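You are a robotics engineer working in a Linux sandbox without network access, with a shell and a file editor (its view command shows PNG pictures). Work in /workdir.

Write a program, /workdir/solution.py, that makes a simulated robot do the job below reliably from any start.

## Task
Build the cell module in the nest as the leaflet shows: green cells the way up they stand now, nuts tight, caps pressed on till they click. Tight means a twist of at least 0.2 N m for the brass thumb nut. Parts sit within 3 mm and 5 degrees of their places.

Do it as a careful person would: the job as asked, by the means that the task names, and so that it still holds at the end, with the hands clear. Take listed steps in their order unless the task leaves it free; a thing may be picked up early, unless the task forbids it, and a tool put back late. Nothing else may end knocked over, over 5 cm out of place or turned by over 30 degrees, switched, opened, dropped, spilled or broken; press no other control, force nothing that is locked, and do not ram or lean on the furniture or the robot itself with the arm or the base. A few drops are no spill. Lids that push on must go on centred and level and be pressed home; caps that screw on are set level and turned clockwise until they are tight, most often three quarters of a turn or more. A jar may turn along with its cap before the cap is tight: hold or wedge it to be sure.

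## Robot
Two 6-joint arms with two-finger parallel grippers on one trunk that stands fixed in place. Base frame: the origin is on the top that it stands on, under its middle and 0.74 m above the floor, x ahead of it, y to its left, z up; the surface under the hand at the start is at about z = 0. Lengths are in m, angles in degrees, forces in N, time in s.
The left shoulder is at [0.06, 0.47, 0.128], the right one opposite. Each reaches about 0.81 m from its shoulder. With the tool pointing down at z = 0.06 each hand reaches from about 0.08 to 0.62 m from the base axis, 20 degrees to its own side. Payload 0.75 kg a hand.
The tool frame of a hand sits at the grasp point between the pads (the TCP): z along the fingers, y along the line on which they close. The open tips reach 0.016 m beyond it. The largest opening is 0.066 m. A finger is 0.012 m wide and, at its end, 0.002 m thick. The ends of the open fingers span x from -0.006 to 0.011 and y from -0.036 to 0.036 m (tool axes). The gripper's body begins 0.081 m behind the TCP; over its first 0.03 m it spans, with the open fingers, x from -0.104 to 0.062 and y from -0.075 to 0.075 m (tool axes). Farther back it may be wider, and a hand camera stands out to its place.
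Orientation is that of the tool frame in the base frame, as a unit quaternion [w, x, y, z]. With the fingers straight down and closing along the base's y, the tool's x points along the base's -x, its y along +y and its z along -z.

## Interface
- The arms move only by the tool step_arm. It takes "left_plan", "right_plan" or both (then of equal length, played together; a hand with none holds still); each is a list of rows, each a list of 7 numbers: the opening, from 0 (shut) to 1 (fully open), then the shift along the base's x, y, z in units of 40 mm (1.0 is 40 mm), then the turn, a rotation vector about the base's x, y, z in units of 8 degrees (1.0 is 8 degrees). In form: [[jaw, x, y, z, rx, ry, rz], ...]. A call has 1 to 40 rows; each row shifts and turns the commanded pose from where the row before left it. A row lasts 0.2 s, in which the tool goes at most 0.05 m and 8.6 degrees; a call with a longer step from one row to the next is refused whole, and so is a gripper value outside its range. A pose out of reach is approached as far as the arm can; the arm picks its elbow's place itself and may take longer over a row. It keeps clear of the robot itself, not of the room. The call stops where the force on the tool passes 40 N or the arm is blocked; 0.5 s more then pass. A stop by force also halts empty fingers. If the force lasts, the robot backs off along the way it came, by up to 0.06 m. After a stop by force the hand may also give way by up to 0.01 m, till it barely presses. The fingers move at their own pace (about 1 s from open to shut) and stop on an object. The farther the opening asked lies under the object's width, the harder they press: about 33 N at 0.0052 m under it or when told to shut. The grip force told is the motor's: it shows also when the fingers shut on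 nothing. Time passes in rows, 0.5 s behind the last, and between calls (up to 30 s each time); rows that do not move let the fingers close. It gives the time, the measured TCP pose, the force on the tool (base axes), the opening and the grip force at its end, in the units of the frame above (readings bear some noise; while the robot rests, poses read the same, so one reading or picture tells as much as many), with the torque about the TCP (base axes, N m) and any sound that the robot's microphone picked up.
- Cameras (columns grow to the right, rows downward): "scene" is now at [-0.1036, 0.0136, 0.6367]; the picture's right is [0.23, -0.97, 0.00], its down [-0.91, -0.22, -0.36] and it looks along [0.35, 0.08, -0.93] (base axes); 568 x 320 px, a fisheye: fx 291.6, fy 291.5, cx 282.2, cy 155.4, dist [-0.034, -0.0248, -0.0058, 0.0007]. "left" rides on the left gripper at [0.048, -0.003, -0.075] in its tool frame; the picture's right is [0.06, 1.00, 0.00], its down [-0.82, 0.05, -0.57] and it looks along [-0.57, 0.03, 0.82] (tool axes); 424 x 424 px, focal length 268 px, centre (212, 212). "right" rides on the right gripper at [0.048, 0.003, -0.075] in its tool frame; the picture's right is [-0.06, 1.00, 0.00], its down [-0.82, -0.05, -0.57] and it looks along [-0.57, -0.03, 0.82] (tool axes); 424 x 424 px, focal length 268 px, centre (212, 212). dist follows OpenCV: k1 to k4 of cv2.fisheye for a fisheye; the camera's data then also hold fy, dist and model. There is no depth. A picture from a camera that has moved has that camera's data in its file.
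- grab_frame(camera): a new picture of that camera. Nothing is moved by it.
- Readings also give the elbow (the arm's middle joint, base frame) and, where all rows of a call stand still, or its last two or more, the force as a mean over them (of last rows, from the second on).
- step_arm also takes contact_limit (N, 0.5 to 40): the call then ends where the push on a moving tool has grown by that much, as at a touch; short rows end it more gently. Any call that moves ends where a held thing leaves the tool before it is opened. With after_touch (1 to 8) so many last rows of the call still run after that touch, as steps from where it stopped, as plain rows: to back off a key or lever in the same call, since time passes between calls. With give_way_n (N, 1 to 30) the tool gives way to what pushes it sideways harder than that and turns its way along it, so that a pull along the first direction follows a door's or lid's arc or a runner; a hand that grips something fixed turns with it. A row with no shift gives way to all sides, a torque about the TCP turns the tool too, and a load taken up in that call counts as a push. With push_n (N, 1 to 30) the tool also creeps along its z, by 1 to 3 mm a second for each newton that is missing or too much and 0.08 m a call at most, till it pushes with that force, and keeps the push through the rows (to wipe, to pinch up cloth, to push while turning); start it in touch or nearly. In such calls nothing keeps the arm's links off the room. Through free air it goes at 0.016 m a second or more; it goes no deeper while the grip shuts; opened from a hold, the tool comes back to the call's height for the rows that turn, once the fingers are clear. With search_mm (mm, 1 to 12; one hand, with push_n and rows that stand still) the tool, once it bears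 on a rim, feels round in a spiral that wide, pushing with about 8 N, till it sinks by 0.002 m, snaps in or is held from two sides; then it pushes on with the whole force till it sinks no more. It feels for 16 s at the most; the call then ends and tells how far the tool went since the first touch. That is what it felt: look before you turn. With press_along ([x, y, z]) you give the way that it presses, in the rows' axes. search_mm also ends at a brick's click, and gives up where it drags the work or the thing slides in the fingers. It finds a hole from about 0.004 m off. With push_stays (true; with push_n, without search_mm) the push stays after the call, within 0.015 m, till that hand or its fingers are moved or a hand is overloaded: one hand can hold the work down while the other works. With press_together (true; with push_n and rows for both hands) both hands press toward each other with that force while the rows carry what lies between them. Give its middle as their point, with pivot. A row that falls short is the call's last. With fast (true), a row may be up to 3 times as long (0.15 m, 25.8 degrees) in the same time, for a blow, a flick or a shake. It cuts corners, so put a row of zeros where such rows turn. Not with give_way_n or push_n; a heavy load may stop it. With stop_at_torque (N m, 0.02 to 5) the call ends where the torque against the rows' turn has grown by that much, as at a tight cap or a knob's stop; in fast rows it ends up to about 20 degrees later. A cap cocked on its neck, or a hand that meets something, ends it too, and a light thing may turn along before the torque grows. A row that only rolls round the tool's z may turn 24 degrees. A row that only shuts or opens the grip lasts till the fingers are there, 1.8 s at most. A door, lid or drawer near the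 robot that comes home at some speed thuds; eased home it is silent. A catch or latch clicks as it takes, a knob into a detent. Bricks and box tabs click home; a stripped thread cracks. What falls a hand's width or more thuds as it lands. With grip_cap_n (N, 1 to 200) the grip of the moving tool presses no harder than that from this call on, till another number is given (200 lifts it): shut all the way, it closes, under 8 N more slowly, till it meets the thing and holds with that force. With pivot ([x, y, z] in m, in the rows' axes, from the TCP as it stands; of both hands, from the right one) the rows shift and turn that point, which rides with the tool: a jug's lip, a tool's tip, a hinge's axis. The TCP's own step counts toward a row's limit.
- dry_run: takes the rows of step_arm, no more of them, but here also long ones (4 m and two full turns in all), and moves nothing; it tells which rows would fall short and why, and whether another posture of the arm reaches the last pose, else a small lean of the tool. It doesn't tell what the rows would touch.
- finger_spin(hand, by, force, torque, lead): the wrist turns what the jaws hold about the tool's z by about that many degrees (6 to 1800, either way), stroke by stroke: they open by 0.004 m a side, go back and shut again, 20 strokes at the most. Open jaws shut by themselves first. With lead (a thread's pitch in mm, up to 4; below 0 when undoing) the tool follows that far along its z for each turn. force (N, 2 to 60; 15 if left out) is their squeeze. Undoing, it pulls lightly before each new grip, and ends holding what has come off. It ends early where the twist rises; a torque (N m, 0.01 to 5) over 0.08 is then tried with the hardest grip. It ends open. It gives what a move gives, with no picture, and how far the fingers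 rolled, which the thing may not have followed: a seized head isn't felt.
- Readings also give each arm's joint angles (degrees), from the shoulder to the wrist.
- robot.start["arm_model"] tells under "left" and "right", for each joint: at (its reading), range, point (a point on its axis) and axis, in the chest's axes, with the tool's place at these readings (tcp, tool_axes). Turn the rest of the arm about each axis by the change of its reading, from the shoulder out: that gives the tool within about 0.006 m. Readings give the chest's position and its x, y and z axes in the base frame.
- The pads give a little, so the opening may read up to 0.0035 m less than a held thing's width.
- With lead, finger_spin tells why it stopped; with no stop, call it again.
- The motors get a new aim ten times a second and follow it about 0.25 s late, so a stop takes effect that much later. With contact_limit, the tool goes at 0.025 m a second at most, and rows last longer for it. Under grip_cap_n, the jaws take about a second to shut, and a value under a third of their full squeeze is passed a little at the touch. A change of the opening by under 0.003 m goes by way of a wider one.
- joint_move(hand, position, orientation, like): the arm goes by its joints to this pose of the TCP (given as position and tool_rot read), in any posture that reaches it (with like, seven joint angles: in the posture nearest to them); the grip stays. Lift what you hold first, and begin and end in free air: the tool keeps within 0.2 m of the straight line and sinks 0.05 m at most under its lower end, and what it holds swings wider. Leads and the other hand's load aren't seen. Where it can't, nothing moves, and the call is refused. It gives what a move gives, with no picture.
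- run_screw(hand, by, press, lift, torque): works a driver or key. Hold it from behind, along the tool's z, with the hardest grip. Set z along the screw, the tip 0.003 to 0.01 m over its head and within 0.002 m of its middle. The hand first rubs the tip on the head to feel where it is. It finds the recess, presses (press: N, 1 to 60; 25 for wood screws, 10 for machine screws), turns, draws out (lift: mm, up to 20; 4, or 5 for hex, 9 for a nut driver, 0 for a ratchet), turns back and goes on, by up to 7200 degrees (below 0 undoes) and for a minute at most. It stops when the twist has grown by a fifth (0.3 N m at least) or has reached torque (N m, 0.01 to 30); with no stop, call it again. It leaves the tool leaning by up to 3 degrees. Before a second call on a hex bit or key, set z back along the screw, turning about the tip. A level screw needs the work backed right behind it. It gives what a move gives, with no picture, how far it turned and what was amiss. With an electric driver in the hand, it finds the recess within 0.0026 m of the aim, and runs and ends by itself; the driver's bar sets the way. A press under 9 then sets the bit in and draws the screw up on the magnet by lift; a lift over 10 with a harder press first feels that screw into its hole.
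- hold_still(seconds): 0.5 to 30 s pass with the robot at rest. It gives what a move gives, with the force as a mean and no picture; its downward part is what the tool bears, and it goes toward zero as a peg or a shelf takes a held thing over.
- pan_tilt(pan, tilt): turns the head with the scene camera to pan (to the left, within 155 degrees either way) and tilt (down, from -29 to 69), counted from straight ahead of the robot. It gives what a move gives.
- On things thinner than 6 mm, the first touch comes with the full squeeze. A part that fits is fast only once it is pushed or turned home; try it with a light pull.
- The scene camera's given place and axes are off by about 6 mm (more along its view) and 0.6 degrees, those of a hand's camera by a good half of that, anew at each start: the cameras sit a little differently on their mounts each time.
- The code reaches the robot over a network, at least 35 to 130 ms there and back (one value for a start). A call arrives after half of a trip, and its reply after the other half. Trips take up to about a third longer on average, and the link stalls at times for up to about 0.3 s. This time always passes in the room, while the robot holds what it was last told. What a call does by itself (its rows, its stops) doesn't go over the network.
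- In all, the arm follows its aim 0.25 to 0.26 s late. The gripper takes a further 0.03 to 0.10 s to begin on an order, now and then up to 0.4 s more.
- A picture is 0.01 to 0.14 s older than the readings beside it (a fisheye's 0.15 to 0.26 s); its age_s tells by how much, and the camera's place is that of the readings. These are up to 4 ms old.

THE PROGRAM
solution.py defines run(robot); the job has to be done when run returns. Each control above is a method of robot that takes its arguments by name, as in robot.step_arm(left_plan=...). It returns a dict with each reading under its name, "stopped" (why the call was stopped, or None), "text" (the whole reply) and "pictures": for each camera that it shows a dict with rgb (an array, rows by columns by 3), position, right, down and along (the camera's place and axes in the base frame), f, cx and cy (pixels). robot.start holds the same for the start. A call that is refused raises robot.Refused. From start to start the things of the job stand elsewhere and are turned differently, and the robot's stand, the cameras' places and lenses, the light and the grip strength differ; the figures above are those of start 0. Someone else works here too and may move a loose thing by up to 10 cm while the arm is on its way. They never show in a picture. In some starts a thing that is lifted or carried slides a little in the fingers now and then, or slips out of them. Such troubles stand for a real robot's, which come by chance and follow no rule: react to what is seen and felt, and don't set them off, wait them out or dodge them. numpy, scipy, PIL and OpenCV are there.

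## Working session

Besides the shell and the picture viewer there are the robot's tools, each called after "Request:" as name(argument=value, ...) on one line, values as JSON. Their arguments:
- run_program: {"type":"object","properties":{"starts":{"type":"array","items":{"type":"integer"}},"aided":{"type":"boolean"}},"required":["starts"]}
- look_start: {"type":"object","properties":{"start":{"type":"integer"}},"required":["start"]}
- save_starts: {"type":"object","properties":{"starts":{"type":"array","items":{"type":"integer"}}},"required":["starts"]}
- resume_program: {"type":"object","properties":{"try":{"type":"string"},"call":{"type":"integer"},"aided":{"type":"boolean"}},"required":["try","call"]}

Start 0 reads:
clock: 0.0
left_position: [0.3229, 0.1418, 0.2358]
left_tool_rot: [-0.005, 0.003, 1.0, 0.006]
left_wrist_force: [-0.4, 0.8, 1.0]
left_torque: [0.05, -0.01, -0.02]
left_width: 0.0659
left_grip_force: 0.2
left_joint angles: [51.3, 12.9, 0.0, 71.7, 0.1, 96.4, 50.9]
left_elbow: [0.1362, 0.3733, 0.4066]
right_position: [0.333, -0.1152, 0.2153]
right_tool_rot: [-0.005, -0.002, 1.0, -0.005]
right_wrist_force: [-0.1, 0.3, -0.3]
right_torque: [-0.02, 0.01, 0.04]
right_width: 0.0659
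right_grip_force: 0.0
right_joint angles: [52.4, 18.5, 0.0, 67.5, 0.2, 94.9, 52.1]
right_elbow: [0.1508, -0.3525, 0.3921]
chest position: [0.0001, 0.0001, 0.1281]
chest axes: [[1.0, -0.0004, 0.0], [0.0004, 1.0, 0.0], [0.0, 0.0, 1.0]]
head pan, tilt: [13.6, 68.8]
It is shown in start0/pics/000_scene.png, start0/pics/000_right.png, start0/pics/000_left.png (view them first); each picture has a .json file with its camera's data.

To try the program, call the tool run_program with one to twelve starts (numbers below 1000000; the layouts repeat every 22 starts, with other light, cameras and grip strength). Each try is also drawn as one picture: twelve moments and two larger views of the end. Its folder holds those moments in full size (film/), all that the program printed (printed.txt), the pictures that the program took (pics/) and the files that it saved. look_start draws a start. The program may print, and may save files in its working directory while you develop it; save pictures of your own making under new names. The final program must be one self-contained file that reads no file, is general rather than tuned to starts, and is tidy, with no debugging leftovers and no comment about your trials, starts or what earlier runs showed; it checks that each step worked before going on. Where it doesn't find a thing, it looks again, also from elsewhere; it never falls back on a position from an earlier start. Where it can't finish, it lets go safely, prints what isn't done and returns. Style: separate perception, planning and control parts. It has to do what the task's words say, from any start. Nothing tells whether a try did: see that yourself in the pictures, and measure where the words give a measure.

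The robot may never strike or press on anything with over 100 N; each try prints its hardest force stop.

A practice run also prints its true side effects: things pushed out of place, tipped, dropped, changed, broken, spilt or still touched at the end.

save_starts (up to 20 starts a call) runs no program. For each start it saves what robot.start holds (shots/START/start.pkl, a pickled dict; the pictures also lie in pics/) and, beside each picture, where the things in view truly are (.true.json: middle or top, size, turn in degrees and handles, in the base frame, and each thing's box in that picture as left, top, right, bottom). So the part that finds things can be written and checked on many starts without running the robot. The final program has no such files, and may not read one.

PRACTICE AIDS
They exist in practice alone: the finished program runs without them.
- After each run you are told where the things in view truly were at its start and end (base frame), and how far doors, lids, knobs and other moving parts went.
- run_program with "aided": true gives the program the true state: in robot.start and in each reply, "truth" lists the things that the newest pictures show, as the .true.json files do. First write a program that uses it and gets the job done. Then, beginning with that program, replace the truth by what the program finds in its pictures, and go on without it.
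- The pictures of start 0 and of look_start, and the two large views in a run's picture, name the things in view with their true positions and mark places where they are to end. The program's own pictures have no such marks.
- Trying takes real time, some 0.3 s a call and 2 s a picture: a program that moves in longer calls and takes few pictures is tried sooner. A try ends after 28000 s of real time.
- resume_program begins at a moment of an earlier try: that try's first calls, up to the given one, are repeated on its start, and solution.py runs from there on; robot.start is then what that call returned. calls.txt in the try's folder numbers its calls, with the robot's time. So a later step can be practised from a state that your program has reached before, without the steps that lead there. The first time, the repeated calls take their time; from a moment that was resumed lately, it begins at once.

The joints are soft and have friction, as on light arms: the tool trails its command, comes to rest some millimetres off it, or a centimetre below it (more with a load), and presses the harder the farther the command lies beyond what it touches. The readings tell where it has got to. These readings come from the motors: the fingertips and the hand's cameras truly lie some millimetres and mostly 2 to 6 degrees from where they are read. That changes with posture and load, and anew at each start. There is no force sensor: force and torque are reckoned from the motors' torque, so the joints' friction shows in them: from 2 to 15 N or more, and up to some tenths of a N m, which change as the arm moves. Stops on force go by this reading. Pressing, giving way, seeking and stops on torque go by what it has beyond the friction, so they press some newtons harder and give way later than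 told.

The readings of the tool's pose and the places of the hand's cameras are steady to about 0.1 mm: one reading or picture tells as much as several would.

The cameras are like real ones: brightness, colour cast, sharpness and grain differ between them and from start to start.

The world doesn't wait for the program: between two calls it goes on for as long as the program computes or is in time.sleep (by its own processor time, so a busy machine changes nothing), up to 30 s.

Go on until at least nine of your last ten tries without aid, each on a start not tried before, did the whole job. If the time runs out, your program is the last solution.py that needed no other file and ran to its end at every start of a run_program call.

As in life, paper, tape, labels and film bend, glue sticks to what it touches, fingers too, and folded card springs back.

```bash
cd /workdir && ls -laR . | head -50 && cat start0/pics/*.json && nproc && free -g && python3 -c "import cv2, numpy, scipy; print(cv2.__version__, numpy.__version__, scipy.__version__)"; pip list 2>/dev/null
```

```text
.:
total 16
drwxr-xr-x  4 agent agent 4096 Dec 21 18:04 .
drwxr-xr-x 22 root  root  4096 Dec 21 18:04 ..
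drwxr-xr-x  2 agent agent 4096 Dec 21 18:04 pics
drwxr-xr-x  3 agent agent 4096 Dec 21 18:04 start0

./pics:
total 8
drwxr-xr-x 2 agent agent 4096 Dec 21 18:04 .
drwxr-xr-x 4 agent agent 4096 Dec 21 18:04 ..

./start0:
total 12
drwxr-xr-x 3 agent agent 4096 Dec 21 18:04 .
drwxr-xr-x 4 agent agent 4096 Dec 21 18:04 ..
drwxr-xr-x 2 agent agent 4096 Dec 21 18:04 pics

./start0/pics:
total 736
drwxr-xr-x 2 agent agent   4096 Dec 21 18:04 .
drwxr-xr-x 3 agent agent   4096 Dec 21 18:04 ..
-rw-r--r-- 1 agent agent    197 Jan  1  1970 000_left.json
-rw-r--r-- 1 agent agent 234073 Jan  1  1970 000_left.png
-rw-r--r-- 1 agent agent    200 Jan  1  1970 000_right.json
-rw-r--r-- 1 agent agent 232115 Jan  1  1970 000_right.png
-rw-r--r-- 1 agent agent    274 Jan  1  1970 000_scene.json
-rw-r--r-- 1 agent agent 260954 Jan  1  1970 000_scene.png
{"position": [0.2763, 0.1384, 0.3108], "right": [-0.0546, 0.9985, 0.0117], "down": [0.823, 0.0383, 0.5667], "along": [0.5654, 0.0406, -0.8238], "f": 267.6, "cx": 212.0, "cy": 212.0, "age_s": 0.095}{"position": [0.2861, -0.1106, 0.2897], "right": [0.0557, 0.9984, -0.0107], "down": [0.8228, -0.0399, 0.567], "along": [0.5657, -0.0404, -0.8236], "f": 267.6, "cx": 212.0, "cy": 212.0, "age_s": 0.091}{"position": [-0.1036, 0.0136, 0.6367], "right": [0.2339, -0.9723, 0.0], "down": [-0.9062, -0.218, -0.3624], "along": [0.3523, 0.0848, -0.932], "f": 291.6, "cx": 282.2, "cy": 155.4, "fy": 291.5, "dist": [-0.034, -0.0248, -0.0058, 0.0007], "model": "fisheye", "age_s": 0.233}2
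               total        used        free      shared  buff/cache   available
Mem:               3           0           3           0           0           3
Swap:              0           0           0
4.12.0 2.3.5 1.16.1
```

View /workdir/start0/pics/000_scene.png

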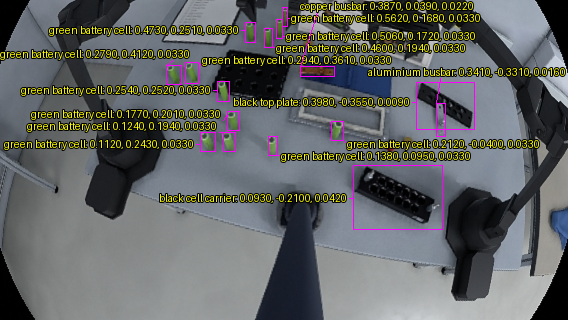

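View /workdir/start0/pics/000_right.png

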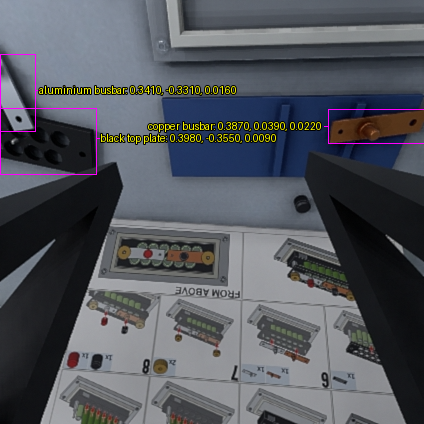

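View /workdir/start0/pics/000_left.png

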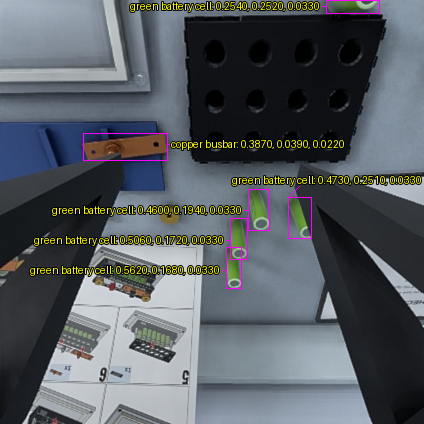

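Request:
save_starts(starts=[0,1,2,3,4,5,6,7,8,9,10,11,12,13,14,15,16,17,18,19])

```text
shots/0: start.pkl, pics/000_scene.true.json, pics/000_right.true.json, pics/000_left.true.json
shots/1: start.pkl, pics/000_scene.true.json, pics/000_right.true.json, pics/000_left.true.json
shots/2: start.pkl, pics/000_scene.true.json, pics/000_right.true.json, pics/000_left.true.json
shots/3: start.pkl, pics/000_scene.true.json, pics/000_right.true.json, pics/000_left.true.json
shots/4: start.pkl, pics/000_scene.true.json, pics/000_right.true.json, pics/000_left.true.json
shots/5: start.pkl, pics/000_scene.true.json, pics/000_right.true.json, pics/000_left.true.json
shots/6: start.pkl, pics/000_scene.true.json, pics/000_right.true.json, pics/000_left.true.json
shots/7: start.pkl, pics/000_scene.true.json, pics/000_right.true.json, pics/000_left.true.json
shots/8: start.pkl, pics/000_scene.true.json, pics/000_right.true.json, pics/000_left.true.json
shots/9: start.pkl, pics/000_scene.true.json, pics/000_right.true.json, pics/000_left.true.json
shots/10: start.pkl, pics/000_scene.true.json, pics/000_right.true.json, pics/000_left.true.json
shots/11: start.pkl, pics/000_scene.true.json, pics/000_right.true.json, pics/000_left.true.json
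shots/12: start.pkl, pics/000_scene.true.json, pics/000_right.true.json, pics/000_left.true.json
shots/13: start.pkl, pics/000_scene.true.json, pics/000_right.true.json, pics/000_left.true.json
shots/14: start.pkl, pics/000_scene.true.json, pics/000_right.true.json, pics/000_left.true.json
shots/15: start.pkl, pics/000_scene.true.json, pics/000_right.true.json, pics/000_left.true.json
shots/16: start.pkl, pics/000_scene.true.json, pics/000_right.true.json, pics/000_left.true.json
shots/17: start.pkl, pics/000_scene.true.json, pics/000_right.true.json, pics/000_left.true.json
shots/18: start.pkl, pics/000_scene.true.json, pics/000_right.true.json, pics/000_left.true.json
shots/19: start.pkl, pics/000_scene.true.json, pics/000_right.true.json, pics/000_left.true.json
```

Request:
look_start(start=1)

```text
clock: 0.0
left_position: [0.3823, 0.2755, 0.2448]
left_tool_rot: [-0.006, 0.001, 1.0, 0.004]
left_wrist_force: [0.3, 0.4, 0.0]
left_torque: [-0.02, -0.05, -0.01]
left_width: 0.0661
left_grip_force: 0.1
left_joint angles: [31.0, 4.0, 0.0, 82.0, 0.0, 95.0, 30.9]
left_elbow: [0.1287, 0.428, 0.4251]
right_position: [0.3494, -0.0492, 0.2137]
right_tool_rot: [-0.005, -0.001, 1.0, -0.008]
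right_wrist_force: [-0.4, -0.5, -0.4]
right_torque: [0.03, -0.03, 0.02]
right_width: 0.0658
right_grip_force: 0.2
right_joint angles: [55.5, 36.2, 0.0, 38.7, 0.0, 106.2, 55.3]
right_elbow: [0.1848, -0.282, 0.3327]
chest position: [0.0001, -0.0, 0.128]
chest axes: [[1.0, -0.0004, 0.0], [0.0004, 1.0, 0.0], [0.0, 0.0, 1.0]]
head pan, tilt: [-18.1, 68.8]
pictures: runs/002_start1/pics/000_scene.png, runs/002_start1/pics/000_right.png, runs/002_start1/pics/000_left.png
```

```bash
cd /workdir && ls shots/0 shots/0/pics && cat shots/0/pics/000_scene.true.json && python3 -c "
import pickle
d=pickle.load(open('shots/0/start.pkl','rb'))
for k,v in d.items():
    if k=='pictures':
        for c,p in v.items(): print(c,{a:(b.shape if a=='rgb' else b) for a,b in p.items()})
    else: print(k,':',v)
"
```

```text
shots/0:
pics
start.pkl

shots/0/pics:
000_left.json
000_left.png
000_left.true.json
000_right.json
000_right.png
000_right.true.json
000_scene.json
000_scene.png
000_scene.true.json
{"time_s": 0.0, "things": [{"name": "black cell carrier", "centre": [0.093, -0.21, 0.042], "size": [0.19, 0.058, 0.084], "yaw": 77.0, "tilt": 0, "foot_top_z": [0.0, 0.085], "box": [353, 165, 442, 229]}, {"name": "green battery cell", "centre": [0.562, 0.168, 0.033], "size": [0.018, 0.018, 0.065], "yaw": 51.0, "tilt": 0, "foot_top_z": [0.0, 0.065], "box": [282, 7, 287, 26]}, {"name": "green battery cell", "centre": [0.473, 0.251, 0.033], "size": [0.018, 0.018, 0.065], "yaw": 120.0, "tilt": 0, "foot_top_z": [0.0, 0.065], "box": [245, 22, 255, 42]}, {"name": "green battery cell", "centre": [0.124, 0.194, 0.033], "size": [0.018, 0.018, 0.065], "yaw": 103.0, "tilt": 0, "foot_top_z": [0.0, 0.065], "box": [223, 132, 235, 151]}, {"name": "green battery cell", "centre": [0.46, 0.194, 0.033], "size": [0.018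, 0.018, 0.065], "yaw": -31.0, "tilt": 0, "foot_top_z": [0.0, 0.065], "box": [264, 28, 272, 47]}, {"name": "green battery cell", "centre": [0.254, 0.252, 0.033], "size": [0.018, 0.018, 0.065], "yaw": 150.0, "tilt": 0, "foot_top_z": [0.0, 0.065], "box": [217, 81, 229, 101]}, {"name": "green battery cell", "centre": [0.294, 0.361, 0.033], "size": [0.018, 0.018, 0.065], "yaw": 69.0, "tilt": 0, "foot_top_z": [0.0, 0.065], "box": [185, 62, 198, 83]}, {"name": "green battery cell", "centre": [0.506, 0.172, 0.033], "size": [0.018, 0.018, 0.065], "yaw": 167.0, "tilt": 0, "foot_top_z": [0.0, 0.065], "box": [276, 19, 282, 38]}, {"name": "green battery cell", "centre": [0.177, 0.201, 0.033], "size": [0.018, 0.018, 0.065], "yaw": -159.0, "tilt": 0, "foot_top_z": [0.0, 0.065], "box": [227, 111, 239, 130]}, {"name": "green battery cell", "centre": [0.112, 0.243, 0.033], "size": [0.018, 0.018, 0.065], "yaw": -80.0, "tilt": 0, "foot_top_z": [0.0, 0.065], "box": [200, 132, 215, 151]}, {"name": "green battery cell", "centre": [0.279, 0.412, 0.033], "size": [0.018, 0.018, 0.065], "yaw": 82.0, "tilt": 0, "foot_top_z": [0.0, 0.065], "box": [166, 65, 181, 84]}, {"name": "green battery cell", "centre": [0.212, -0.04, 0.033], "size": [0.018, 0.018, 0.065], "yaw": 7.0, "tilt": 0, "foot_top_z": [0.0, 0.065], "box": [331, 121, 343, 140]}, {"name": "green battery cell", "centre": [0.138, 0.095, 0.033], "size": [0.018, 0.018, 0.065], "yaw": 58.0, "tilt": 0, "foot_top_z": [0.0, 0.065], "box": [268, 136, 277, 155]}, {"name": "black top plate", "centre": [0.398, -0.355, 0.009], "size": [0.19, 0.058, 0.017], "yaw": 76.0, "tilt": 0, "foot_top_z": [0.0, 0.017], "box": [416, 82, 474, 129]}, {"name": "aluminium busbar", "centre": [0.341, -0.331, 0.016], "size": [0.092, 0.022, 0.021], "yaw": 6.0, "tilt": 7,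 "foot_top_z": [0.0, 0.033], "box": [436, 103, 445, 136]}, {"name": "copper busbar", "centre": [0.387, 0.039, 0.022], "size": [0.092, 0.022, 0.021], "yaw": 94.0, "tilt": 8, "foot_top_z": [0.005, 0.039], "box": [300, 66, 334, 76]}]}stopped : None
text : clock: 0.0
left_position: [0.3229, 0.1418, 0.2358]
left_tool_rot: [-0.005, 0.003, 1.0, 0.006]
left_wrist_force: [-0.4, 0.8, 1.0]
left_torque: [0.05, -0.01, -0.02]
left_width: 0.0659
left_grip_force: 0.2
left_joint angles: [51.3, 12.9, 0.0, 71.7, 0.1, 96.4, 50.9]
left_elbow: [0.1362, 0.3733, 0.4066]
right_position: [0.333, -0.1152, 0.2153]
right_tool_rot: [-0.005, -0.002, 1.0, -0.005]
right_wrist_force: [-0.1, 0.3, -0.3]
right_torque: [-0.02, 0.01, 0.04]
right_width: 0.0659
right_grip_force: 0.0
right_joint angles: [52.4, 18.5, 0.0, 67.5, 0.2, 94.9, 52.1]
right_elbow: [0.1508, -0.3525, 0.3921]
chest position: [0.0001, 0.0001, 0.1281]
chest axes: [[1.0, -0.0004, 0.0], [0.0004, 1.0, 0.0], [0.0, 0.0, 1.0]]
head pan, tilt: [13.6, 68.8]
clock : 0.0
left_position : [0.3229, 0.1418, 0.2358]
left_tool_rot : [-0.005, 0.003, 1.0, 0.006]
left_wrist_force : [-0.4, 0.8, 1.0]
left_torque : [0.05, -0.01, -0.02]
left_width : 0.0659
left_grip_force : 0.2
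left_joint angles : [51.3, 12.9, 0.0, 71.7, 0.1, 96.4, 50.9]
left_elbow : [0.1362, 0.3733, 0.4066]
right_position : [0.333, -0.1152, 0.2153]
right_tool_rot : [-0.005, -0.002, 1.0, -0.005]
right_wrist_force : [-0.1, 0.3, -0.3]
right_torque : [-0.02, 0.01, 0.04]
right_width : 0.0659
right_grip_force : 0.0
right_joint angles : [52.4, 18.5, 0.0, 67.5, 0.2, 94.9, 52.1]
right_elbow : [0.1508, -0.3525, 0.3921]
chest position : [0.0001, 0.0001, 0.1281]
chest axes : [[1.0, -0.0004, 0.0], [0.0004, 1.0, 0.0], [0.0, 0.0, 1.0]]
head pan, tilt : [13.6, 68.8]
scene {'position': array([-0.1036,  0.0136,  0.6367]), 'right': array([ 0.2339, -0.9723,  0.    ]), 'down': array([-0.9062, -0.218 , -0.3624]), 'along': array([ 0.3523,  0.0848, -0.932 ]), 'f': 291.6, 'cx': 282.2, 'cy': 155.4, 'fy': 291.5, 'dist': array([-0.034 , -0.0248, -0.0058,  0.0007]), 'model': 'fisheye', 'age_s': 0.233, 'rgb': (320, 568, 3)}
right {'position': array([ 0.2861, -0.1106,  0.2897]), 'right': array([ 0.0557,  0.9984, -0.0107]), 'down': array([ 0.8228, -0.0399,  0.567 ]), 'along': array([ 0.5657, -0.0404, -0.8236]), 'f': 267.6, 'cx': 212.0, 'cy': 212.0, 'age_s': 0.091, 'rgb': (424, 424, 3)}
left {'position': array([0.2763, 0.1384, 0.3108]), 'right': array([-0.0546,  0.9985,  0.0117]), 'down': array([0.823 , 0.0383, 0.5667]), 'along': array([ 0.5654,  0.0406, -0.8238]), 'f': 267.6, 'cx': 212.0, 'cy': 212.0, 'age_s': 0.095, 'rgb': (424, 424, 3)}
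arm_model : {'left': {'at': [51.25, 12.88, 0.0, 71.67, 0.12, 96.4, 50.92], 'range': [[-175.0, 175.0], [-104.0, 70.0], [0.0, 0.0], [2.0, 178.0], [-175.0, 175.0], [-105.0, 126.0], [-175.0, 175.0]], 'point': [[0.06, 0.47, -0.048], [0.06, 0.47, 0.0], [0.06, 0.47, 0.0], [0.1382, 0.3726, 0.2792], [0.2628, 0.2173, 0.2982], [0.3251, 0.1397, 0.3077], [0.3239, 0.1409, 0.203]], 'axis': [[0.0, 0.0, -1.0], [0.7799, 0.6259, 0.0], [0.0, 0.0, 0.0], [0.7799, 0.6259, 0.0], [-0.6231, 0.7764, -0.0951], [0.78, 0.6258, -0.0021], [0.012, -0.0115, 0.9999]], 'slides': [False, False, False, False, False, False, False], 'tcp': [0.3228, 0.142, 0.108], 'tool_axes': [[-0.9999, 0.0052, 0.0112], [0.0053, 0.9999, 0.0114], [-0.0112, 0.0115, -0.9999]]}, 'right': {'at': [52.36, 18.46, 0.0, 67.46, 0.2, 94.94, 52.09], 'range': [[-175.0, 175.0], [-104.0, 70.0], [0.0, 0.0], [2.0, 178.0], [-175.0, 175.0], [-105.0, 126.0], [-175.0, 175.0]], 'point': [[0.06, -0.47, -0.048], [0.06, -0.47, 0.0], [0.06, -0.47, 0.0], [0.1525, -0.3501, 0.2658], [0.2743, -0.1921, 0.28], [0.3353, -0.1131, 0.2871], [0.334, -0.1141, 0.1824]], 'axis': [[0.0, 0.0, 1.0], [-0.7918, 0.6107, 0.0], [0.0, 0.0, 0.0], [-0.7918, 0.6107, 0.0], [0.6092, 0.7898, 0.0712], [-0.792, 0.6105, 0.0036], [-0.012, -0.0097, -0.9999]], 'slides': [False, False, False, False, False, False, False], 'tcp': [0.3329, -0.1151, 0.0874], 'tool_axes': [[-0.9999, -0.0041, 0.0112], [-0.0042, 0.9999, -0.0097], [-0.0112, -0.0097, -0.9999]]}}
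```

View /workdir/runs/002_start1/pics/000_scene.png

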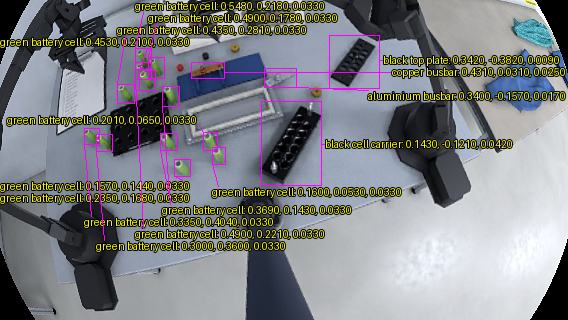

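```bash
cd /workdir && mkdir -p tmp && python3 -c "
import pickle, numpy as np, cv2, json
ims=[]
for s in range(20):
    d=pickle.load(open(f'shots/{s}/start.pkl','rb'))
    im=d['pictures']['scene']['rgb'].copy()
    cv2.putText(im,str(s),(5,20),0,0.7,(255,255,0),2)
    ims.append(im)
    print(s,d['head pan, tilt'],d['pictures']['scene']['position'],d['left_position'],d['right_position'], d['chest position'])
for k in range(2):
  g=np.vstack([np.hstack(ims[k*9+i*3:k*9+i*3+3]) for i in range(3)])
  cv2.imwrite(f'tmp/scenes{k}.png',g[...,::-1])
names={}
for s in range(20):
  for c in ['scene','left','right']:
    for t in json.load(open(f'shots/{s}/pics/000_{c}.true.json'))['things']:
      names.setdefault(t['name'],{})[(s,tuple(t['centre']))]=t
for n,v in names.items():
  print(n,len(v))
  if 'cell' in n and 'green' in n: continue
  for k,t in v.items(): print('   ',k[0],{a:b for a,b in t.items() if a not in('name','box')})
"
```

```text
0 [13.6, 68.8] [-0.1036  0.0136  0.6367] [0.3229, 0.1418, 0.2358] [0.333, -0.1152, 0.2153] [0.0001, 0.0001, 0.1281]
1 [-18.1, 68.8] [-0.1046 -0.0181  0.6361] [0.3823, 0.2755, 0.2448] [0.3494, -0.0492, 0.2137] [0.0001, -0.0, 0.128]
2 [-11.4, 68.0] [-0.1021 -0.0117  0.6374] [0.324, 0.1387, 0.2153] [0.2717, -0.0986, 0.2774] [-0.0002, -0.0001, 0.128]
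3 [-10.6, 66.6] [-0.1001 -0.0112  0.6389] [0.3432, 0.0791, 0.2147] [0.2886, -0.2038, 0.2834] [-0.0001, 0.0001, 0.1282]
4 [12.8, 68.8] [-0.1034  0.0129  0.6367] [0.3494, 0.2288, 0.2447] [0.332, -0.1182, 0.2147] [-0.0001, -0.0, 0.128]
5 [-8.3, 65.2] [-0.0977 -0.009   0.6405] [0.4328, 0.3723, 0.241] [0.3468, -0.0647, 0.2144] [0.0, 0.0, 0.128]
6 [-2.7, 68.8] [-0.102  -0.0026  0.6367] [0.3472, 0.2328, 0.2609] [0.3253, -0.1361, 0.2153] [0.0001, -0.0, 0.128]
7 [-3.6, 54.2] [-0.0838 -0.0048  0.6539] [0.2989, 0.1887, 0.2785] [0.3966, -0.4706, 0.2728] [-0.0, 0.0001, 0.128]
8 [1.3, 54.9] [-0.0845  0.0017  0.6529] [0.2875, 0.206, 0.312] [0.2866, -0.0285, 0.2142] [0.0, 0.0, 0.128]
9 [2.3, 63.0] [-0.0943  0.0027  0.6429] [0.3314, 0.1191, 0.2147] [0.3253, -0.1367, 0.2601] [0.0002, 0.0, 0.1281]
10 [-7.1, 41.8] [-0.0725 -0.0108  0.6718] [0.3236, 0.1415, 0.2725] [0.3968, -0.4695, 0.2671] [-0.0001, 0.0, 0.1279]
11 [1.7, 61.2] [-0.092   0.0021  0.645 ] [0.3706, 0.191, 0.2154] [0.3473, -0.0608, 0.2136] [-0.0001, -0.0001, 0.128]
12 [21.9, 68.8] [-0.1061  0.0217  0.6367] [0.3168, 0.1563, 0.2827] [0.2794, -0.0713, 0.2742] [-0.0001, -0.0, 0.1282]
13 [9.5, 38.7] [-0.0708  0.0149  0.6766] [0.2964, 0.436, 0.2994] [0.395, -0.4694, 0.2029] [0.0, -0.0001, 0.128]
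14 [20.1, 62.1] [-0.0972  0.0231  0.6439] [0.2919, 0.2003, 0.296] [0.2767, -0.0806, 0.2637] [0.0, -0.0001, 0.128]
15 [-7.0, 60.4] [-0.0915 -0.0084  0.6459] [0.3298, 0.1243, 0.2148] [0.3226, -0.143, 0.2431] [-0.0, -0.0, 0.1278]
16 [0.5, 44.6] [-0.0742  0.0008  0.6675] [0.2768, 0.3699, 0.2894] [0.3953, -0.4696, 0.2031] [-0.0001, -0.0001, 0.1279]
17 [-4.1, 47.9] [-0.0774 -0.0059  0.6626] [0.351, 0.4136, 0.2555] [0.3965, -0.4709, 0.2495] [0.0001, 0.0001, 0.128]
18 [28.7, 39.8] [-0.0814  0.0432  0.6748] [0.3167, 0.2735, 0.2596] [0.3491, -0.0497, 0.2136] [0.0001, 0.0002, 0.1281]
19 [14.1, 55.9] [-0.0878  0.0181  0.6516] [0.3321, 0.2536, 0.2725] [0.3424, -0.085, 0.2144] [-0.0, -0.0001, 0.128]
black cell carrier 20
    0 {'centre': [0.093, -0.21, 0.042], 'size': [0.19, 0.058, 0.084], 'yaw': 77.0, 'tilt': 0, 'foot_top_z': [0.0, 0.085]}
    1 {'centre': [0.143, -0.121, 0.042], 'size': [0.19, 0.058, 0.084], 'yaw': 132.0, 'tilt': 0, 'foot_top_z': [0.0, 0.085]}
    2 {'centre': [0.275, -0.401, 0.042], 'size': [0.19, 0.058, 0.084], 'yaw': 96.0, 'tilt': 0, 'foot_top_z': [0.0, 0.085]}
    3 {'centre': [0.312, -0.268, 0.042], 'size': [0.19, 0.058, 0.084], 'yaw': -87.0, 'tilt': 0, 'foot_top_z': [0.0, 0.085]}
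    4 {'centre': [0.206, -0.23, 0.042], 'size': [0.19, 0.058, 0.084], 'yaw': 1.0, 'tilt': 0, 'foot_top_z': [0.0, 0.085]}
    5 {'centre': [0.112, -0.245, 0.042], 'size': [0.19, 0.058, 0.084], 'yaw': -6.0, 'tilt': 0, 'foot_top_z': [0.0, 0.085]}
    6 {'centre': [0.216, -0.25, 0.042], 'size': [0.19, 0.058, 0.084], 'yaw': 24.0, 'tilt': 0, 'foot_top_z': [0.0, 0.085]}
    7 {'centre': [0.137, -0.181, 0.042], 'size': [0.19, 0.058, 0.084], 'yaw': 103.0, 'tilt': 0, 'foot_top_z': [0.0, 0.085]}
    8 {'centre': [0.155, -0.309, 0.042], 'size': [0.19, 0.058, 0.084], 'yaw': 160.0, 'tilt': 0, 'foot_top_z': [0.0, 0.085]}
    9 {'centre': [0.218, -0.28, 0.042], 'size': [0.19, 0.058, 0.084], 'yaw': -81.0, 'tilt': 0, 'foot_top_z': [0.0, 0.085]}
    10 {'centre': [0.107, -0.285, 0.042], 'size': [0.19, 0.058, 0.084], 'yaw': -101.0, 'tilt': 0, 'foot_top_z': [0.0, 0.085]}
    11 {'centre': [0.245, -0.31, 0.042], 'size': [0.19, 0.058, 0.084], 'yaw': -90.0, 'tilt': 0, 'foot_top_z': [0.0, 0.085]}
    12 {'centre': [0.156, -0.241, 0.042], 'size': [0.19, 0.058, 0.084], 'yaw': 179.0, 'tilt': 0, 'foot_top_z': [0.0, 0.085]}
    13 {'centre': [0.172, -0.195, 0.042], 'size': [0.19, 0.058, 0.084], 'yaw': -89.0, 'tilt': 0, 'foot_top_z': [0.0, 0.085]}
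    14 {'centre': [0.218, -0.272, 0.042], 'size': [0.19, 0.058, 0.084], 'yaw': 0.0, 'tilt': 0, 'foot_top_z': [0.0, 0.085]}
    15 {'centre': [0.095, -0.232, 0.042], 'size': [0.19, 0.058, 0.084], 'yaw': -121.0, 'tilt': 0, 'foot_top_z': [0.0, 0.085]}
    16 {'centre': [0.306, -0.18, 0.042], 'size': [0.19, 0.058, 0.084], 'yaw': -85.0, 'tilt': 0, 'foot_top_z': [0.0, 0.085]}
    17 {'centre': [0.078, -0.149, 0.042], 'size': [0.19, 0.058, 0.084], 'yaw': -141.0, 'tilt': 0, 'foot_top_z': [0.0, 0.085]}
    18 {'centre': [0.245, -0.17, 0.042], 'size': [0.19, 0.058, 0.084], 'yaw': -101.0, 'tilt': 0, 'foot_top_z': [0.0, 0.085]}
    19 {'centre': [0.093, -0.277, 0.042], 'size': [0.19, 0.058, 0.084], 'yaw': -47.0, 'tilt': 0, 'foot_top_z': [0.0, 0.085]}
green battery cell 240
black top plate 20
    0 {'centre': [0.398, -0.355, 0.009], 'size': [0.19, 0.058, 0.017], 'yaw': 76.0, 'tilt': 0, 'foot_top_z': [0.0, 0.017]}
    1 {'centre': [0.342, -0.382, 0.009], 'size': [0.19, 0.058, 0.017], 'yaw': -52.0, 'tilt': 0, 'foot_top_z': [0.0, 0.017]}
    2 {'centre': [0.426, -0.32, 0.009], 'size': [0.19, 0.058, 0.017], 'yaw': -71.0, 'tilt': 0, 'foot_top_z': [0.0, 0.017]}
    3 {'centre': [0.193, -0.173, 0.009], 'size': [0.19, 0.058, 0.017], 'yaw': 110.0, 'tilt': 0, 'foot_top_z': [0.0, 0.017]}
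    4 {'centre': [0.439, -0.289, 0.009], 'size': [0.19, 0.058, 0.017], 'yaw': -77.0, 'tilt': 0, 'foot_top_z': [0.0, 0.017]}
    5 {'centre': [0.278, -0.376, 0.009], 'size': [0.19, 0.058, 0.017], 'yaw': -86.0, 'tilt': 0, 'foot_top_z': [0.0, 0.017]}
    6 {'centre': [0.414, -0.302, 0.009], 'size': [0.19, 0.058, 0.017], 'yaw': -115.0, 'tilt': 0, 'foot_top_z': [0.0, 0.017]}
    7 {'centre': [0.343, -0.284, 0.009], 'size': [0.19, 0.058, 0.017], 'yaw': -111.0, 'tilt': 0, 'foot_top_z': [0.0, 0.017]}
    8 {'centre': [0.388, -0.364, 0.009], 'size': [0.19, 0.058, 0.017], 'yaw': -92.0, 'tilt': 0, 'foot_top_z': [0.0, 0.017]}
    9 {'centre': [0.446, -0.345, 0.009], 'size': [0.19, 0.058, 0.017], 'yaw': 120.0, 'tilt': 0, 'foot_top_z': [0.0, 0.017]}
    10 {'centre': [0.344, -0.339, 0.009], 'size': [0.19, 0.058, 0.017], 'yaw': -19.0, 'tilt': 0, 'foot_top_z': [0.0, 0.017]}
    11 {'centre': [0.39, -0.407, 0.009], 'size': [0.19, 0.058, 0.017], 'yaw': -57.0, 'tilt': 0, 'foot_top_z': [0.0, 0.017]}
    12 {'centre': [0.349, -0.266, 0.009], 'size': [0.19, 0.058, 0.017], 'yaw': -77.0, 'tilt': 0, 'foot_top_z': [0.0, 0.017]}
    13 {'centre': [0.454, -0.264, 0.009], 'size': [0.19, 0.058, 0.017], 'yaw': 60.0, 'tilt': 0, 'foot_top_z': [0.0, 0.017]}
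    14 {'centre': [0.367, -0.263, 0.009], 'size': [0.19, 0.058, 0.017], 'yaw': -86.0, 'tilt': 0, 'foot_top_z': [0.0, 0.017]}
    15 {'centre': [0.299, -0.348, 0.009], 'size': [0.19, 0.058, 0.017], 'yaw': 7.0, 'tilt': 0, 'foot_top_z': [0.0, 0.017]}
    16 {'centre': [0.39, -0.16, 0.009], 'size': [0.19, 0.058, 0.017], 'yaw': -90.0, 'tilt': 0, 'foot_top_z': [0.0, 0.017]}
    17 {'centre': [0.246, -0.296, 0.009], 'size': [0.19, 0.058, 0.017], 'yaw': 109.0, 'tilt': 0, 'foot_top_z': [0.0, 0.017]}
    18 {'centre': [0.349, -0.185, 0.009], 'size': [0.19, 0.058, 0.017], 'yaw': -93.0, 'tilt': 0, 'foot_top_z': [0.0, 0.017]}
    19 {'centre': [0.338, -0.424, 0.009], 'size': [0.19, 0.058, 0.017], 'yaw': 88.0, 'tilt': 0, 'foot_top_z': [0.0, 0.017]}
aluminium busbar 20
    0 {'centre': [0.341, -0.331, 0.016], 'size': [0.092, 0.022, 0.021], 'yaw': 6.0, 'tilt': 7, 'foot_top_z': [0.0, 0.033]}
    1 {'centre': [0.34, -0.157, 0.017], 'size': [0.092, 0.022, 0.021], 'yaw': -71.0, 'tilt': 9, 'foot_top_z': [0.0, 0.035]}
    2 {'centre': [0.394, -0.255, 0.021], 'size': [0.092, 0.022, 0.021], 'yaw': -15.0, 'tilt': 0, 'foot_top_z': [0.01, 0.031]}
    3 {'centre': [0.344, 0.095, 0.022], 'size': [0.092, 0.022, 0.021], 'yaw': 74.0, 'tilt': 12, 'foot_top_z': [0.006, 0.038]}
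    4 {'centre': [0.373, -0.063, 0.017], 'size': [0.092, 0.022, 0.021], 'yaw': -88.0, 'tilt': 0, 'foot_top_z': [0.006, 0.027]}
    5 {'centre': [0.313, -0.314, 0.018], 'size': [0.092, 0.022, 0.021], 'yaw': 123.0, 'tilt': 14, 'foot_top_z': [0.0, 0.036]}
    6 {'centre': [0.388, -0.199, 0.016], 'size': [0.092, 0.022, 0.021], 'yaw': -34.0, 'tilt': 7, 'foot_top_z': [0.0, 0.032]}
    7 {'centre': [0.324, -0.223, 0.019], 'size': [0.092, 0.022, 0.021], 'yaw': 165.0, 'tilt': 10, 'foot_top_z': [0.0, 0.037]}
    8 {'centre': [0.283, -0.179, 0.011], 'size': [0.092, 0.022, 0.021], 'yaw': 115.0, 'tilt': 0, 'foot_top_z': [0.0, 0.021]}
    9 {'centre': [0.432, -0.178, 0.011], 'size': [0.092, 0.022, 0.021], 'yaw': 9.0, 'tilt': 0, 'foot_top_z': [0.0, 0.021]}
    10 {'centre': [0.291, -0.294, 0.021], 'size': [0.092, 0.022, 0.021], 'yaw': 131.0, 'tilt': 0, 'foot_top_z': [0.01, 0.031]}
    11 {'centre': [0.292, 0.012, 0.011], 'size': [0.092, 0.022, 0.021], 'yaw': 90.0, 'tilt': 0, 'foot_top_z': [0.0, 0.021]}
    12 {'centre': [0.428, 0.051, 0.025], 'size': [0.092, 0.022, 0.021], 'yaw': 113.0, 'tilt': 0, 'foot_top_z': [0.014, 0.035]}
    13 {'centre': [0.271, 0.068, 0.023], 'size': [0.092, 0.022, 0.021], 'yaw': -80.0, 'tilt': 0, 'foot_top_z': [0.012, 0.033]}
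    14 {'centre': [0.441, -0.204, 0.011], 'size': [0.092, 0.022, 0.021], 'yaw': 93.0, 'tilt': 0, 'foot_top_z': [0.0, 0.021]}
    15 {'centre': [0.334, -0.07, 0.024], 'size': [0.092, 0.022, 0.021], 'yaw': 81.0, 'tilt': 1, 'foot_top_z': [0.012, 0.035]}
    16 {'centre': [0.283, 0.06, 0.023], 'size': [0.092, 0.022, 0.021], 'yaw': -82.0, 'tilt': 0, 'foot_top_z': [0.012, 0.033]}
    17 {'centre': [0.299, 0.107, 0.008], 'size': [0.092, 0.022, 0.021], 'yaw': 90.0, 'tilt': 110, 'foot_top_z': [-0.006, 0.022]}
    18 {'centre': [0.453, 0.322, 0.011], 'size': [0.092, 0.022, 0.021], 'yaw': -112.0, 'tilt': 0, 'foot_top_z': [0.0, 0.021]}
    19 {'centre': [0.339, -0.384, 0.021], 'size': [0.092, 0.022, 0.021], 'yaw': 152.0, 'tilt': 0, 'foot_top_z': [0.01, 0.031]}
copper busbar 20
    0 {'centre': [0.387, 0.039, 0.022], 'size': [0.092, 0.022, 0.021], 'yaw': 94.0, 'tilt': 8, 'foot_top_z': [0.005, 0.039]}
    1 {'centre': [0.431, 0.031, 0.025], 'size': [0.092, 0.022, 0.021], 'yaw': -90.0, 'tilt': 0, 'foot_top_z': [0.014, 0.035]}
    2 {'centre': [0.376, -0.134, 0.017], 'size': [0.092, 0.022, 0.021], 'yaw': 46.0, 'tilt': 0, 'foot_top_z': [0.006, 0.027]}
    3 {'centre': [0.388, -0.1, 0.017], 'size': [0.092, 0.022, 0.021], 'yaw': 84.0, 'tilt': 0, 'foot_top_z': [0.006, 0.027]}
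    4 {'centre': [0.227, 0.139, 0.02], 'size': [0.092, 0.022, 0.021], 'yaw': 78.0, 'tilt': 12, 'foot_top_z': [0.0, 0.04]}
    5 {'centre': [0.438, -0.026, 0.011], 'size': [0.092, 0.022, 0.021], 'yaw': -85.0, 'tilt': 0, 'foot_top_z': [0.0, 0.021]}
    6 {'centre': [0.481, 0.299, 0.011], 'size': [0.092, 0.022, 0.021], 'yaw': 45.0, 'tilt': 0, 'foot_top_z': [0.0, 0.021]}
    7 {'centre': [0.454, 0.035, 0.015], 'size': [0.092, 0.022, 0.021], 'yaw': -87.0, 'tilt': 51, 'foot_top_z': [0.0, 0.03]}
    8 {'centre': [0.41, 0.001, 0.023], 'size': [0.092, 0.022, 0.021], 'yaw': -174.0, 'tilt': 26, 'foot_top_z': [0.006, 0.04]}
    9 {'centre': [0.458, 0.122, 0.016], 'size': [0.092, 0.022, 0.021], 'yaw': 6.0, 'tilt': 6, 'foot_top_z': [0.0, 0.031]}
    10 {'centre': [0.403, -0.065, 0.021], 'size': [0.092, 0.022, 0.021], 'yaw': -26.0, 'tilt': 8, 'foot_top_z': [0.006, 0.035]}
    11 {'centre': [0.161, 0.058, 0.02], 'size': [0.092, 0.022, 0.021], 'yaw': 27.0, 'tilt': 12, 'foot_top_z': [0.0, 0.04]}
    12 {'centre': [0.328, -0.159, 0.017], 'size': [0.092, 0.022, 0.021], 'yaw': 176.0, 'tilt': 17, 'foot_top_z': [0.0, 0.034]}
    13 {'centre': [0.465, 0.167, 0.014], 'size': [0.092, 0.022, 0.021], 'yaw': -108.0, 'tilt': 9, 'foot_top_z': [0.0, 0.029]}
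    14 {'centre': [0.425, 0.074, 0.02], 'size': [0.092, 0.022, 0.021], 'yaw': -17.0, 'tilt': 22, 'foot_top_z': [0.006, 0.034]}
    15 {'centre': [0.424, -0.051, 0.021], 'size': [0.092, 0.022, 0.021], 'yaw': -129.0, 'tilt': 38, 'foot_top_z': [0.006, 0.036]}
    16 {'centre': [0.467, -0.001, 0.014], 'size': [0.092, 0.022, 0.021], 'yaw': 108.0, 'tilt': 9, 'foot_top_z': [0.0, 0.028]}
    17 {'centre': [0.381, 0.131, 0.025], 'size': [0.092, 0.022, 0.021], 'yaw': -90.0, 'tilt': 0, 'foot_top_z': [0.014, 0.035]}
    18 {'centre': [0.43, 0.007, 0.017], 'size': [0.092, 0.022, 0.021], 'yaw': -73.0, 'tilt': 0, 'foot_top_z': [0.006, 0.027]}
    19 {'centre': [0.267, -0.117, 0.02], 'size': [0.092, 0.022, 0.021], 'yaw': -173.0, 'tilt': 4, 'foot_top_z': [0.006, 0.034]}
```

View /workdir/tmp/scenes0.png

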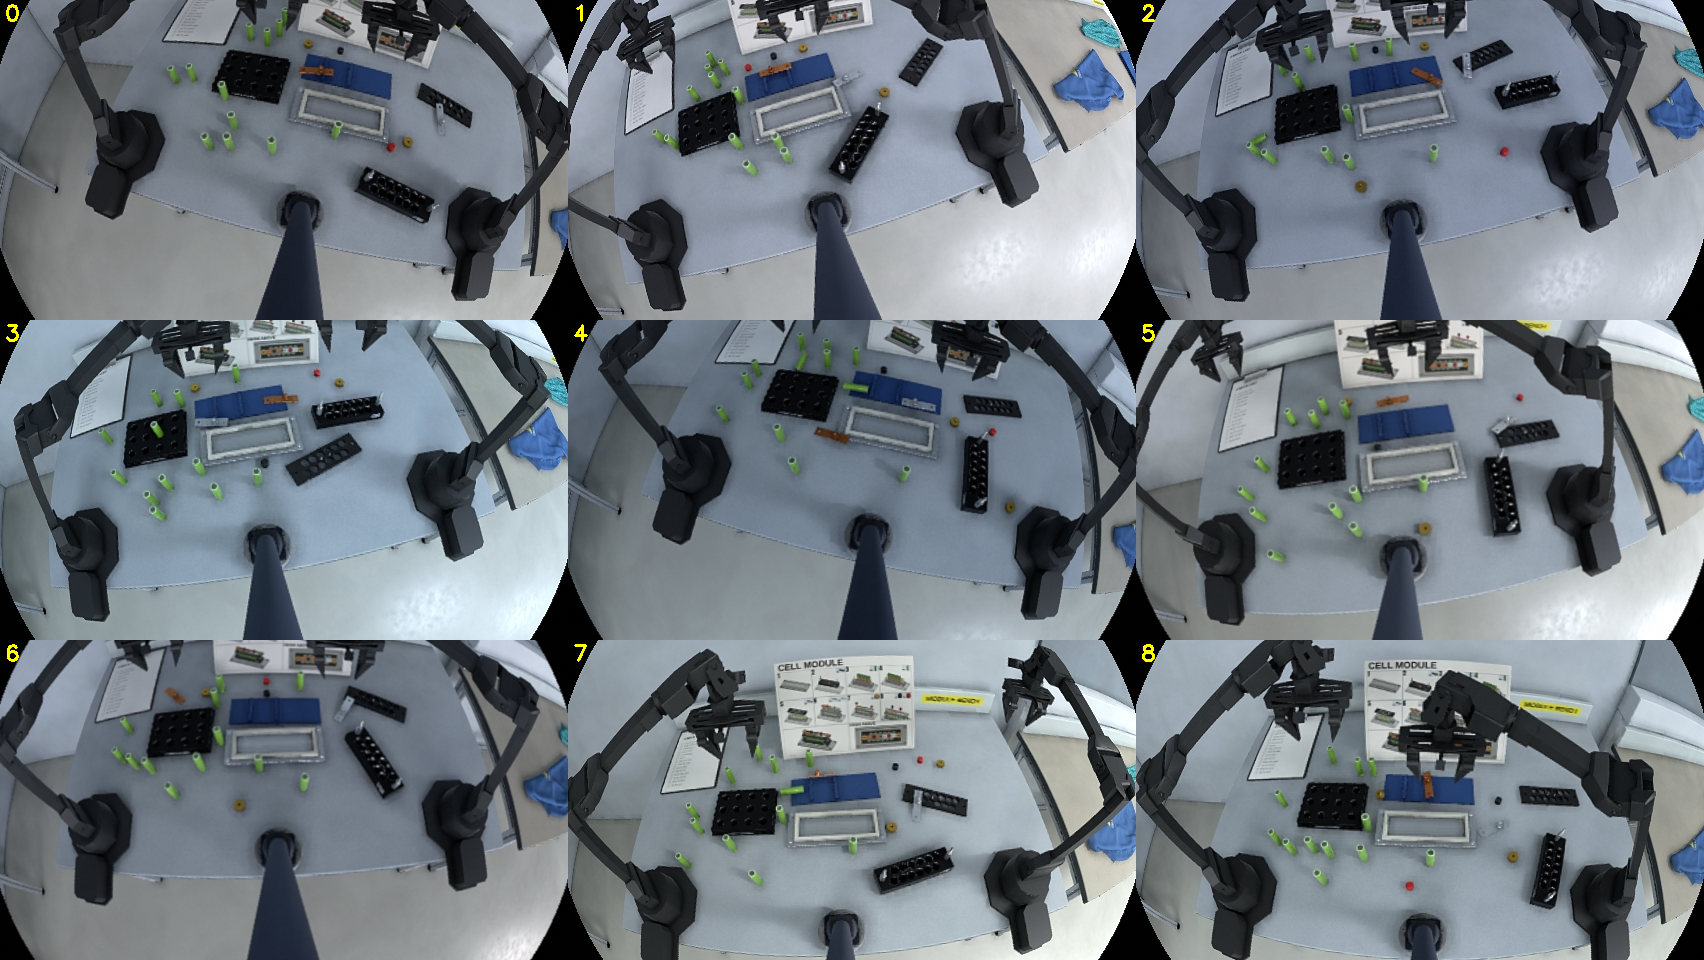

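View /workdir/tmp/scenes1.png

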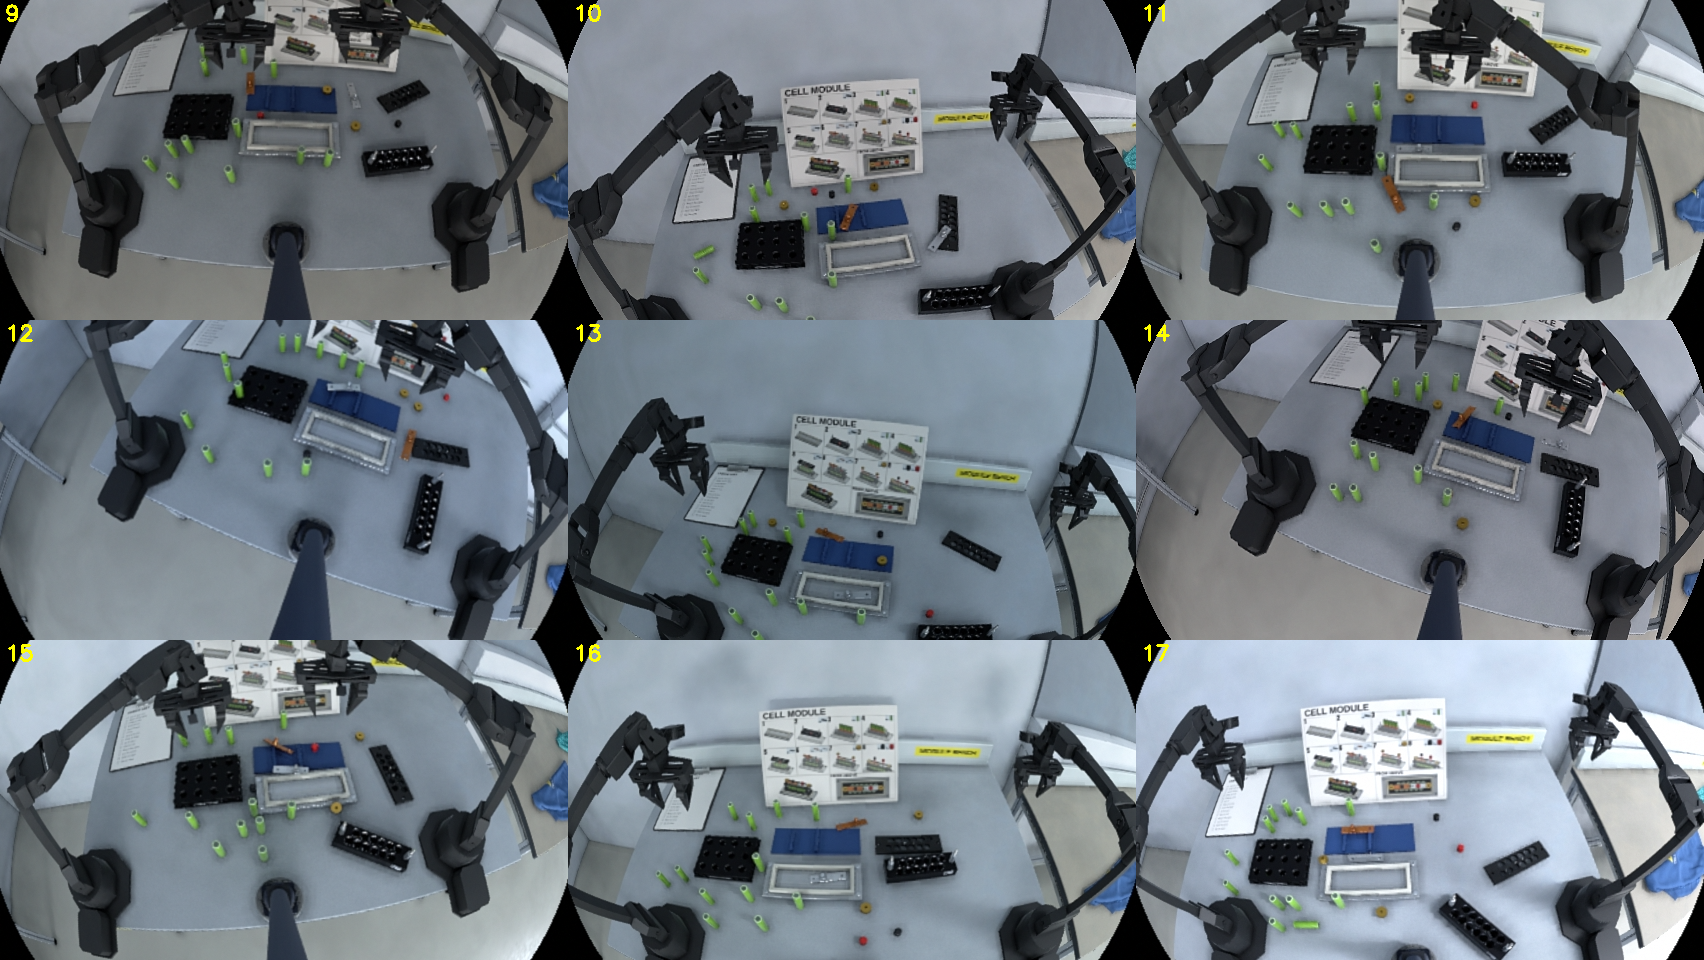

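```bash
cd /workdir && python3 -c "
import json
for s in range(20):
  seen={}
  for c in ['scene','left','right']:
    for t in json.load(open(f'shots/{s}/pics/000_{c}.true.json'))['things']:
      if 'green' in t['name']: seen[tuple(t['centre'])]=t
  print(s,[ (t['centre'],t['yaw'],t['tilt'],t['foot_top_z']) for t in seen.values() if t['tilt']>0 or t['foot_top_z'][0]!=0])
"
```

```text
0 []
1 []
2 [([0.288, 0.358, 0.009], 15.0, 90, [-0.003, 0.021])]
3 [([0.335, 0.234, 0.038], -37.0, 0, [0.005, 0.07])]
4 [([0.448, 0.289, 0.009], -91.0, 90, [-0.003, 0.021]), ([0.381, 0.111, 0.015], 1.0, 90, [0.005, 0.026])]
5 []
6 []
7 [([0.394, 0.12, 0.015], 7.0, 90, [0.002, 0.028])]
8 []
9 []
10 [([0.314, 0.348, 0.009], 28.0, 90, [-0.003, 0.021])]
11 []
12 [([0.294, 0.301, 0.038], -99.0, 0, [0.005, 0.07])]
13 []
14 []
15 []
16 []
17 [([0.105, 0.253, 0.009], 3.0, 90, [-0.001, 0.02])]
18 [([0.226, 0.512, 0.009], 103.0, 90, [-0.003, 0.021]), ([0.351, 0.216, 0.009], 178.0, 90, [-0.003, 0.021]), ([0.377, 0.292, 0.038], -9.0, 0, [0.005, 0.07])]
19 []
```

```bash
cd /workdir && cat > solution.py <<'EOF'
import numpy as np, pickle, time
from scipy.spatial.transform import Rotation as Rot

def Rq(q): return Rot.from_quat([q[1],q[2],q[3],q[0]]).as_matrix()
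R0=np.diag([-1.,1,-1])
def ori(yaw=0,pitch=0):
    return Rot.from_euler('z',yaw,degrees=True).as_matrix()@Rot.from_euler('y',-pitch,degrees=True).as_matrix()@R0
class B:
    def __init__(s,robot):
        s.r=robot; s.st=robot.start; s.n=0
    def pose(s,h): return np.array(s.st[h+'_position']),Rq(s.st[h+'_tool_rot'])
    def move(s,h,p,R,jaw=1,**kw):
        p0,R0_=s.pose(h)
        d=np.array(p)-p0; w=Rot.from_matrix(R@R0_.T).as_rotvec(degrees=True)
        n=int(max(np.linalg.norm(d)/0.04,np.linalg.norm(w)/8))+1
        rows=[[jaw,*(d/n/0.04),*(w/n/8)]]*n
        t=time.time()
        s.st=s.r.step_arm(**{h+'_plan':[list(map(float,r)) for r in rows]},**kw)
        p1,R1=s.pose(h)
        print('move',h,np.round(p,4),'err',np.round((p1-p)*1000,1),np.round(Rot.from_matrix(R1@R.T).as_rotvec(degrees=True),2),s.st['stopped'],s.st[h+'_wrist_force'],s.st['clock'],list(s.st.get('pictures',{}).keys()),round(time.time()-t,2))
    def shot(s,c):
        t=time.time()
        r=s.r.grab_frame(camera=c)
        print('shot',c,round(time.time()-t,2),[k for k in r.keys()])
        return r
def run(robot):
    b=B(robot)
    print([a for a in dir(robot) if not a.startswith('_')])
    b.move('left',[0.30,0.35,0.25],ori(0))
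    print(b.st['text'])
    for y in (-0.1,0.0,0.1):
        b.move('right',[0.48,y,0.22],ori(0,30))
        r=b.shot('right')
    print(r['text'])
    for y in (0.1,0.0,-0.1):
        b.move('right',[0.50,y,0.14],ori(0,20))
        r=b.shot('right')
    b.move('right',[0.33,0,0.14],ori(0,0)); b.shot('right')
    b.move('right',[0.33,0,0.14],ori(0,-30)); b.shot('right')
    b.move('right',[0.34,-0.34,0.12],ori(0,0)); b.shot('right')
    b.move('right',[0.12,-0.22,0.16],ori(0,0)); b.shot('right')
    r=robot.pan_tilt(pan=0,tilt=55); print(r['text'])
    b.shot('scene')
EOF
```

```text
(no output)
```

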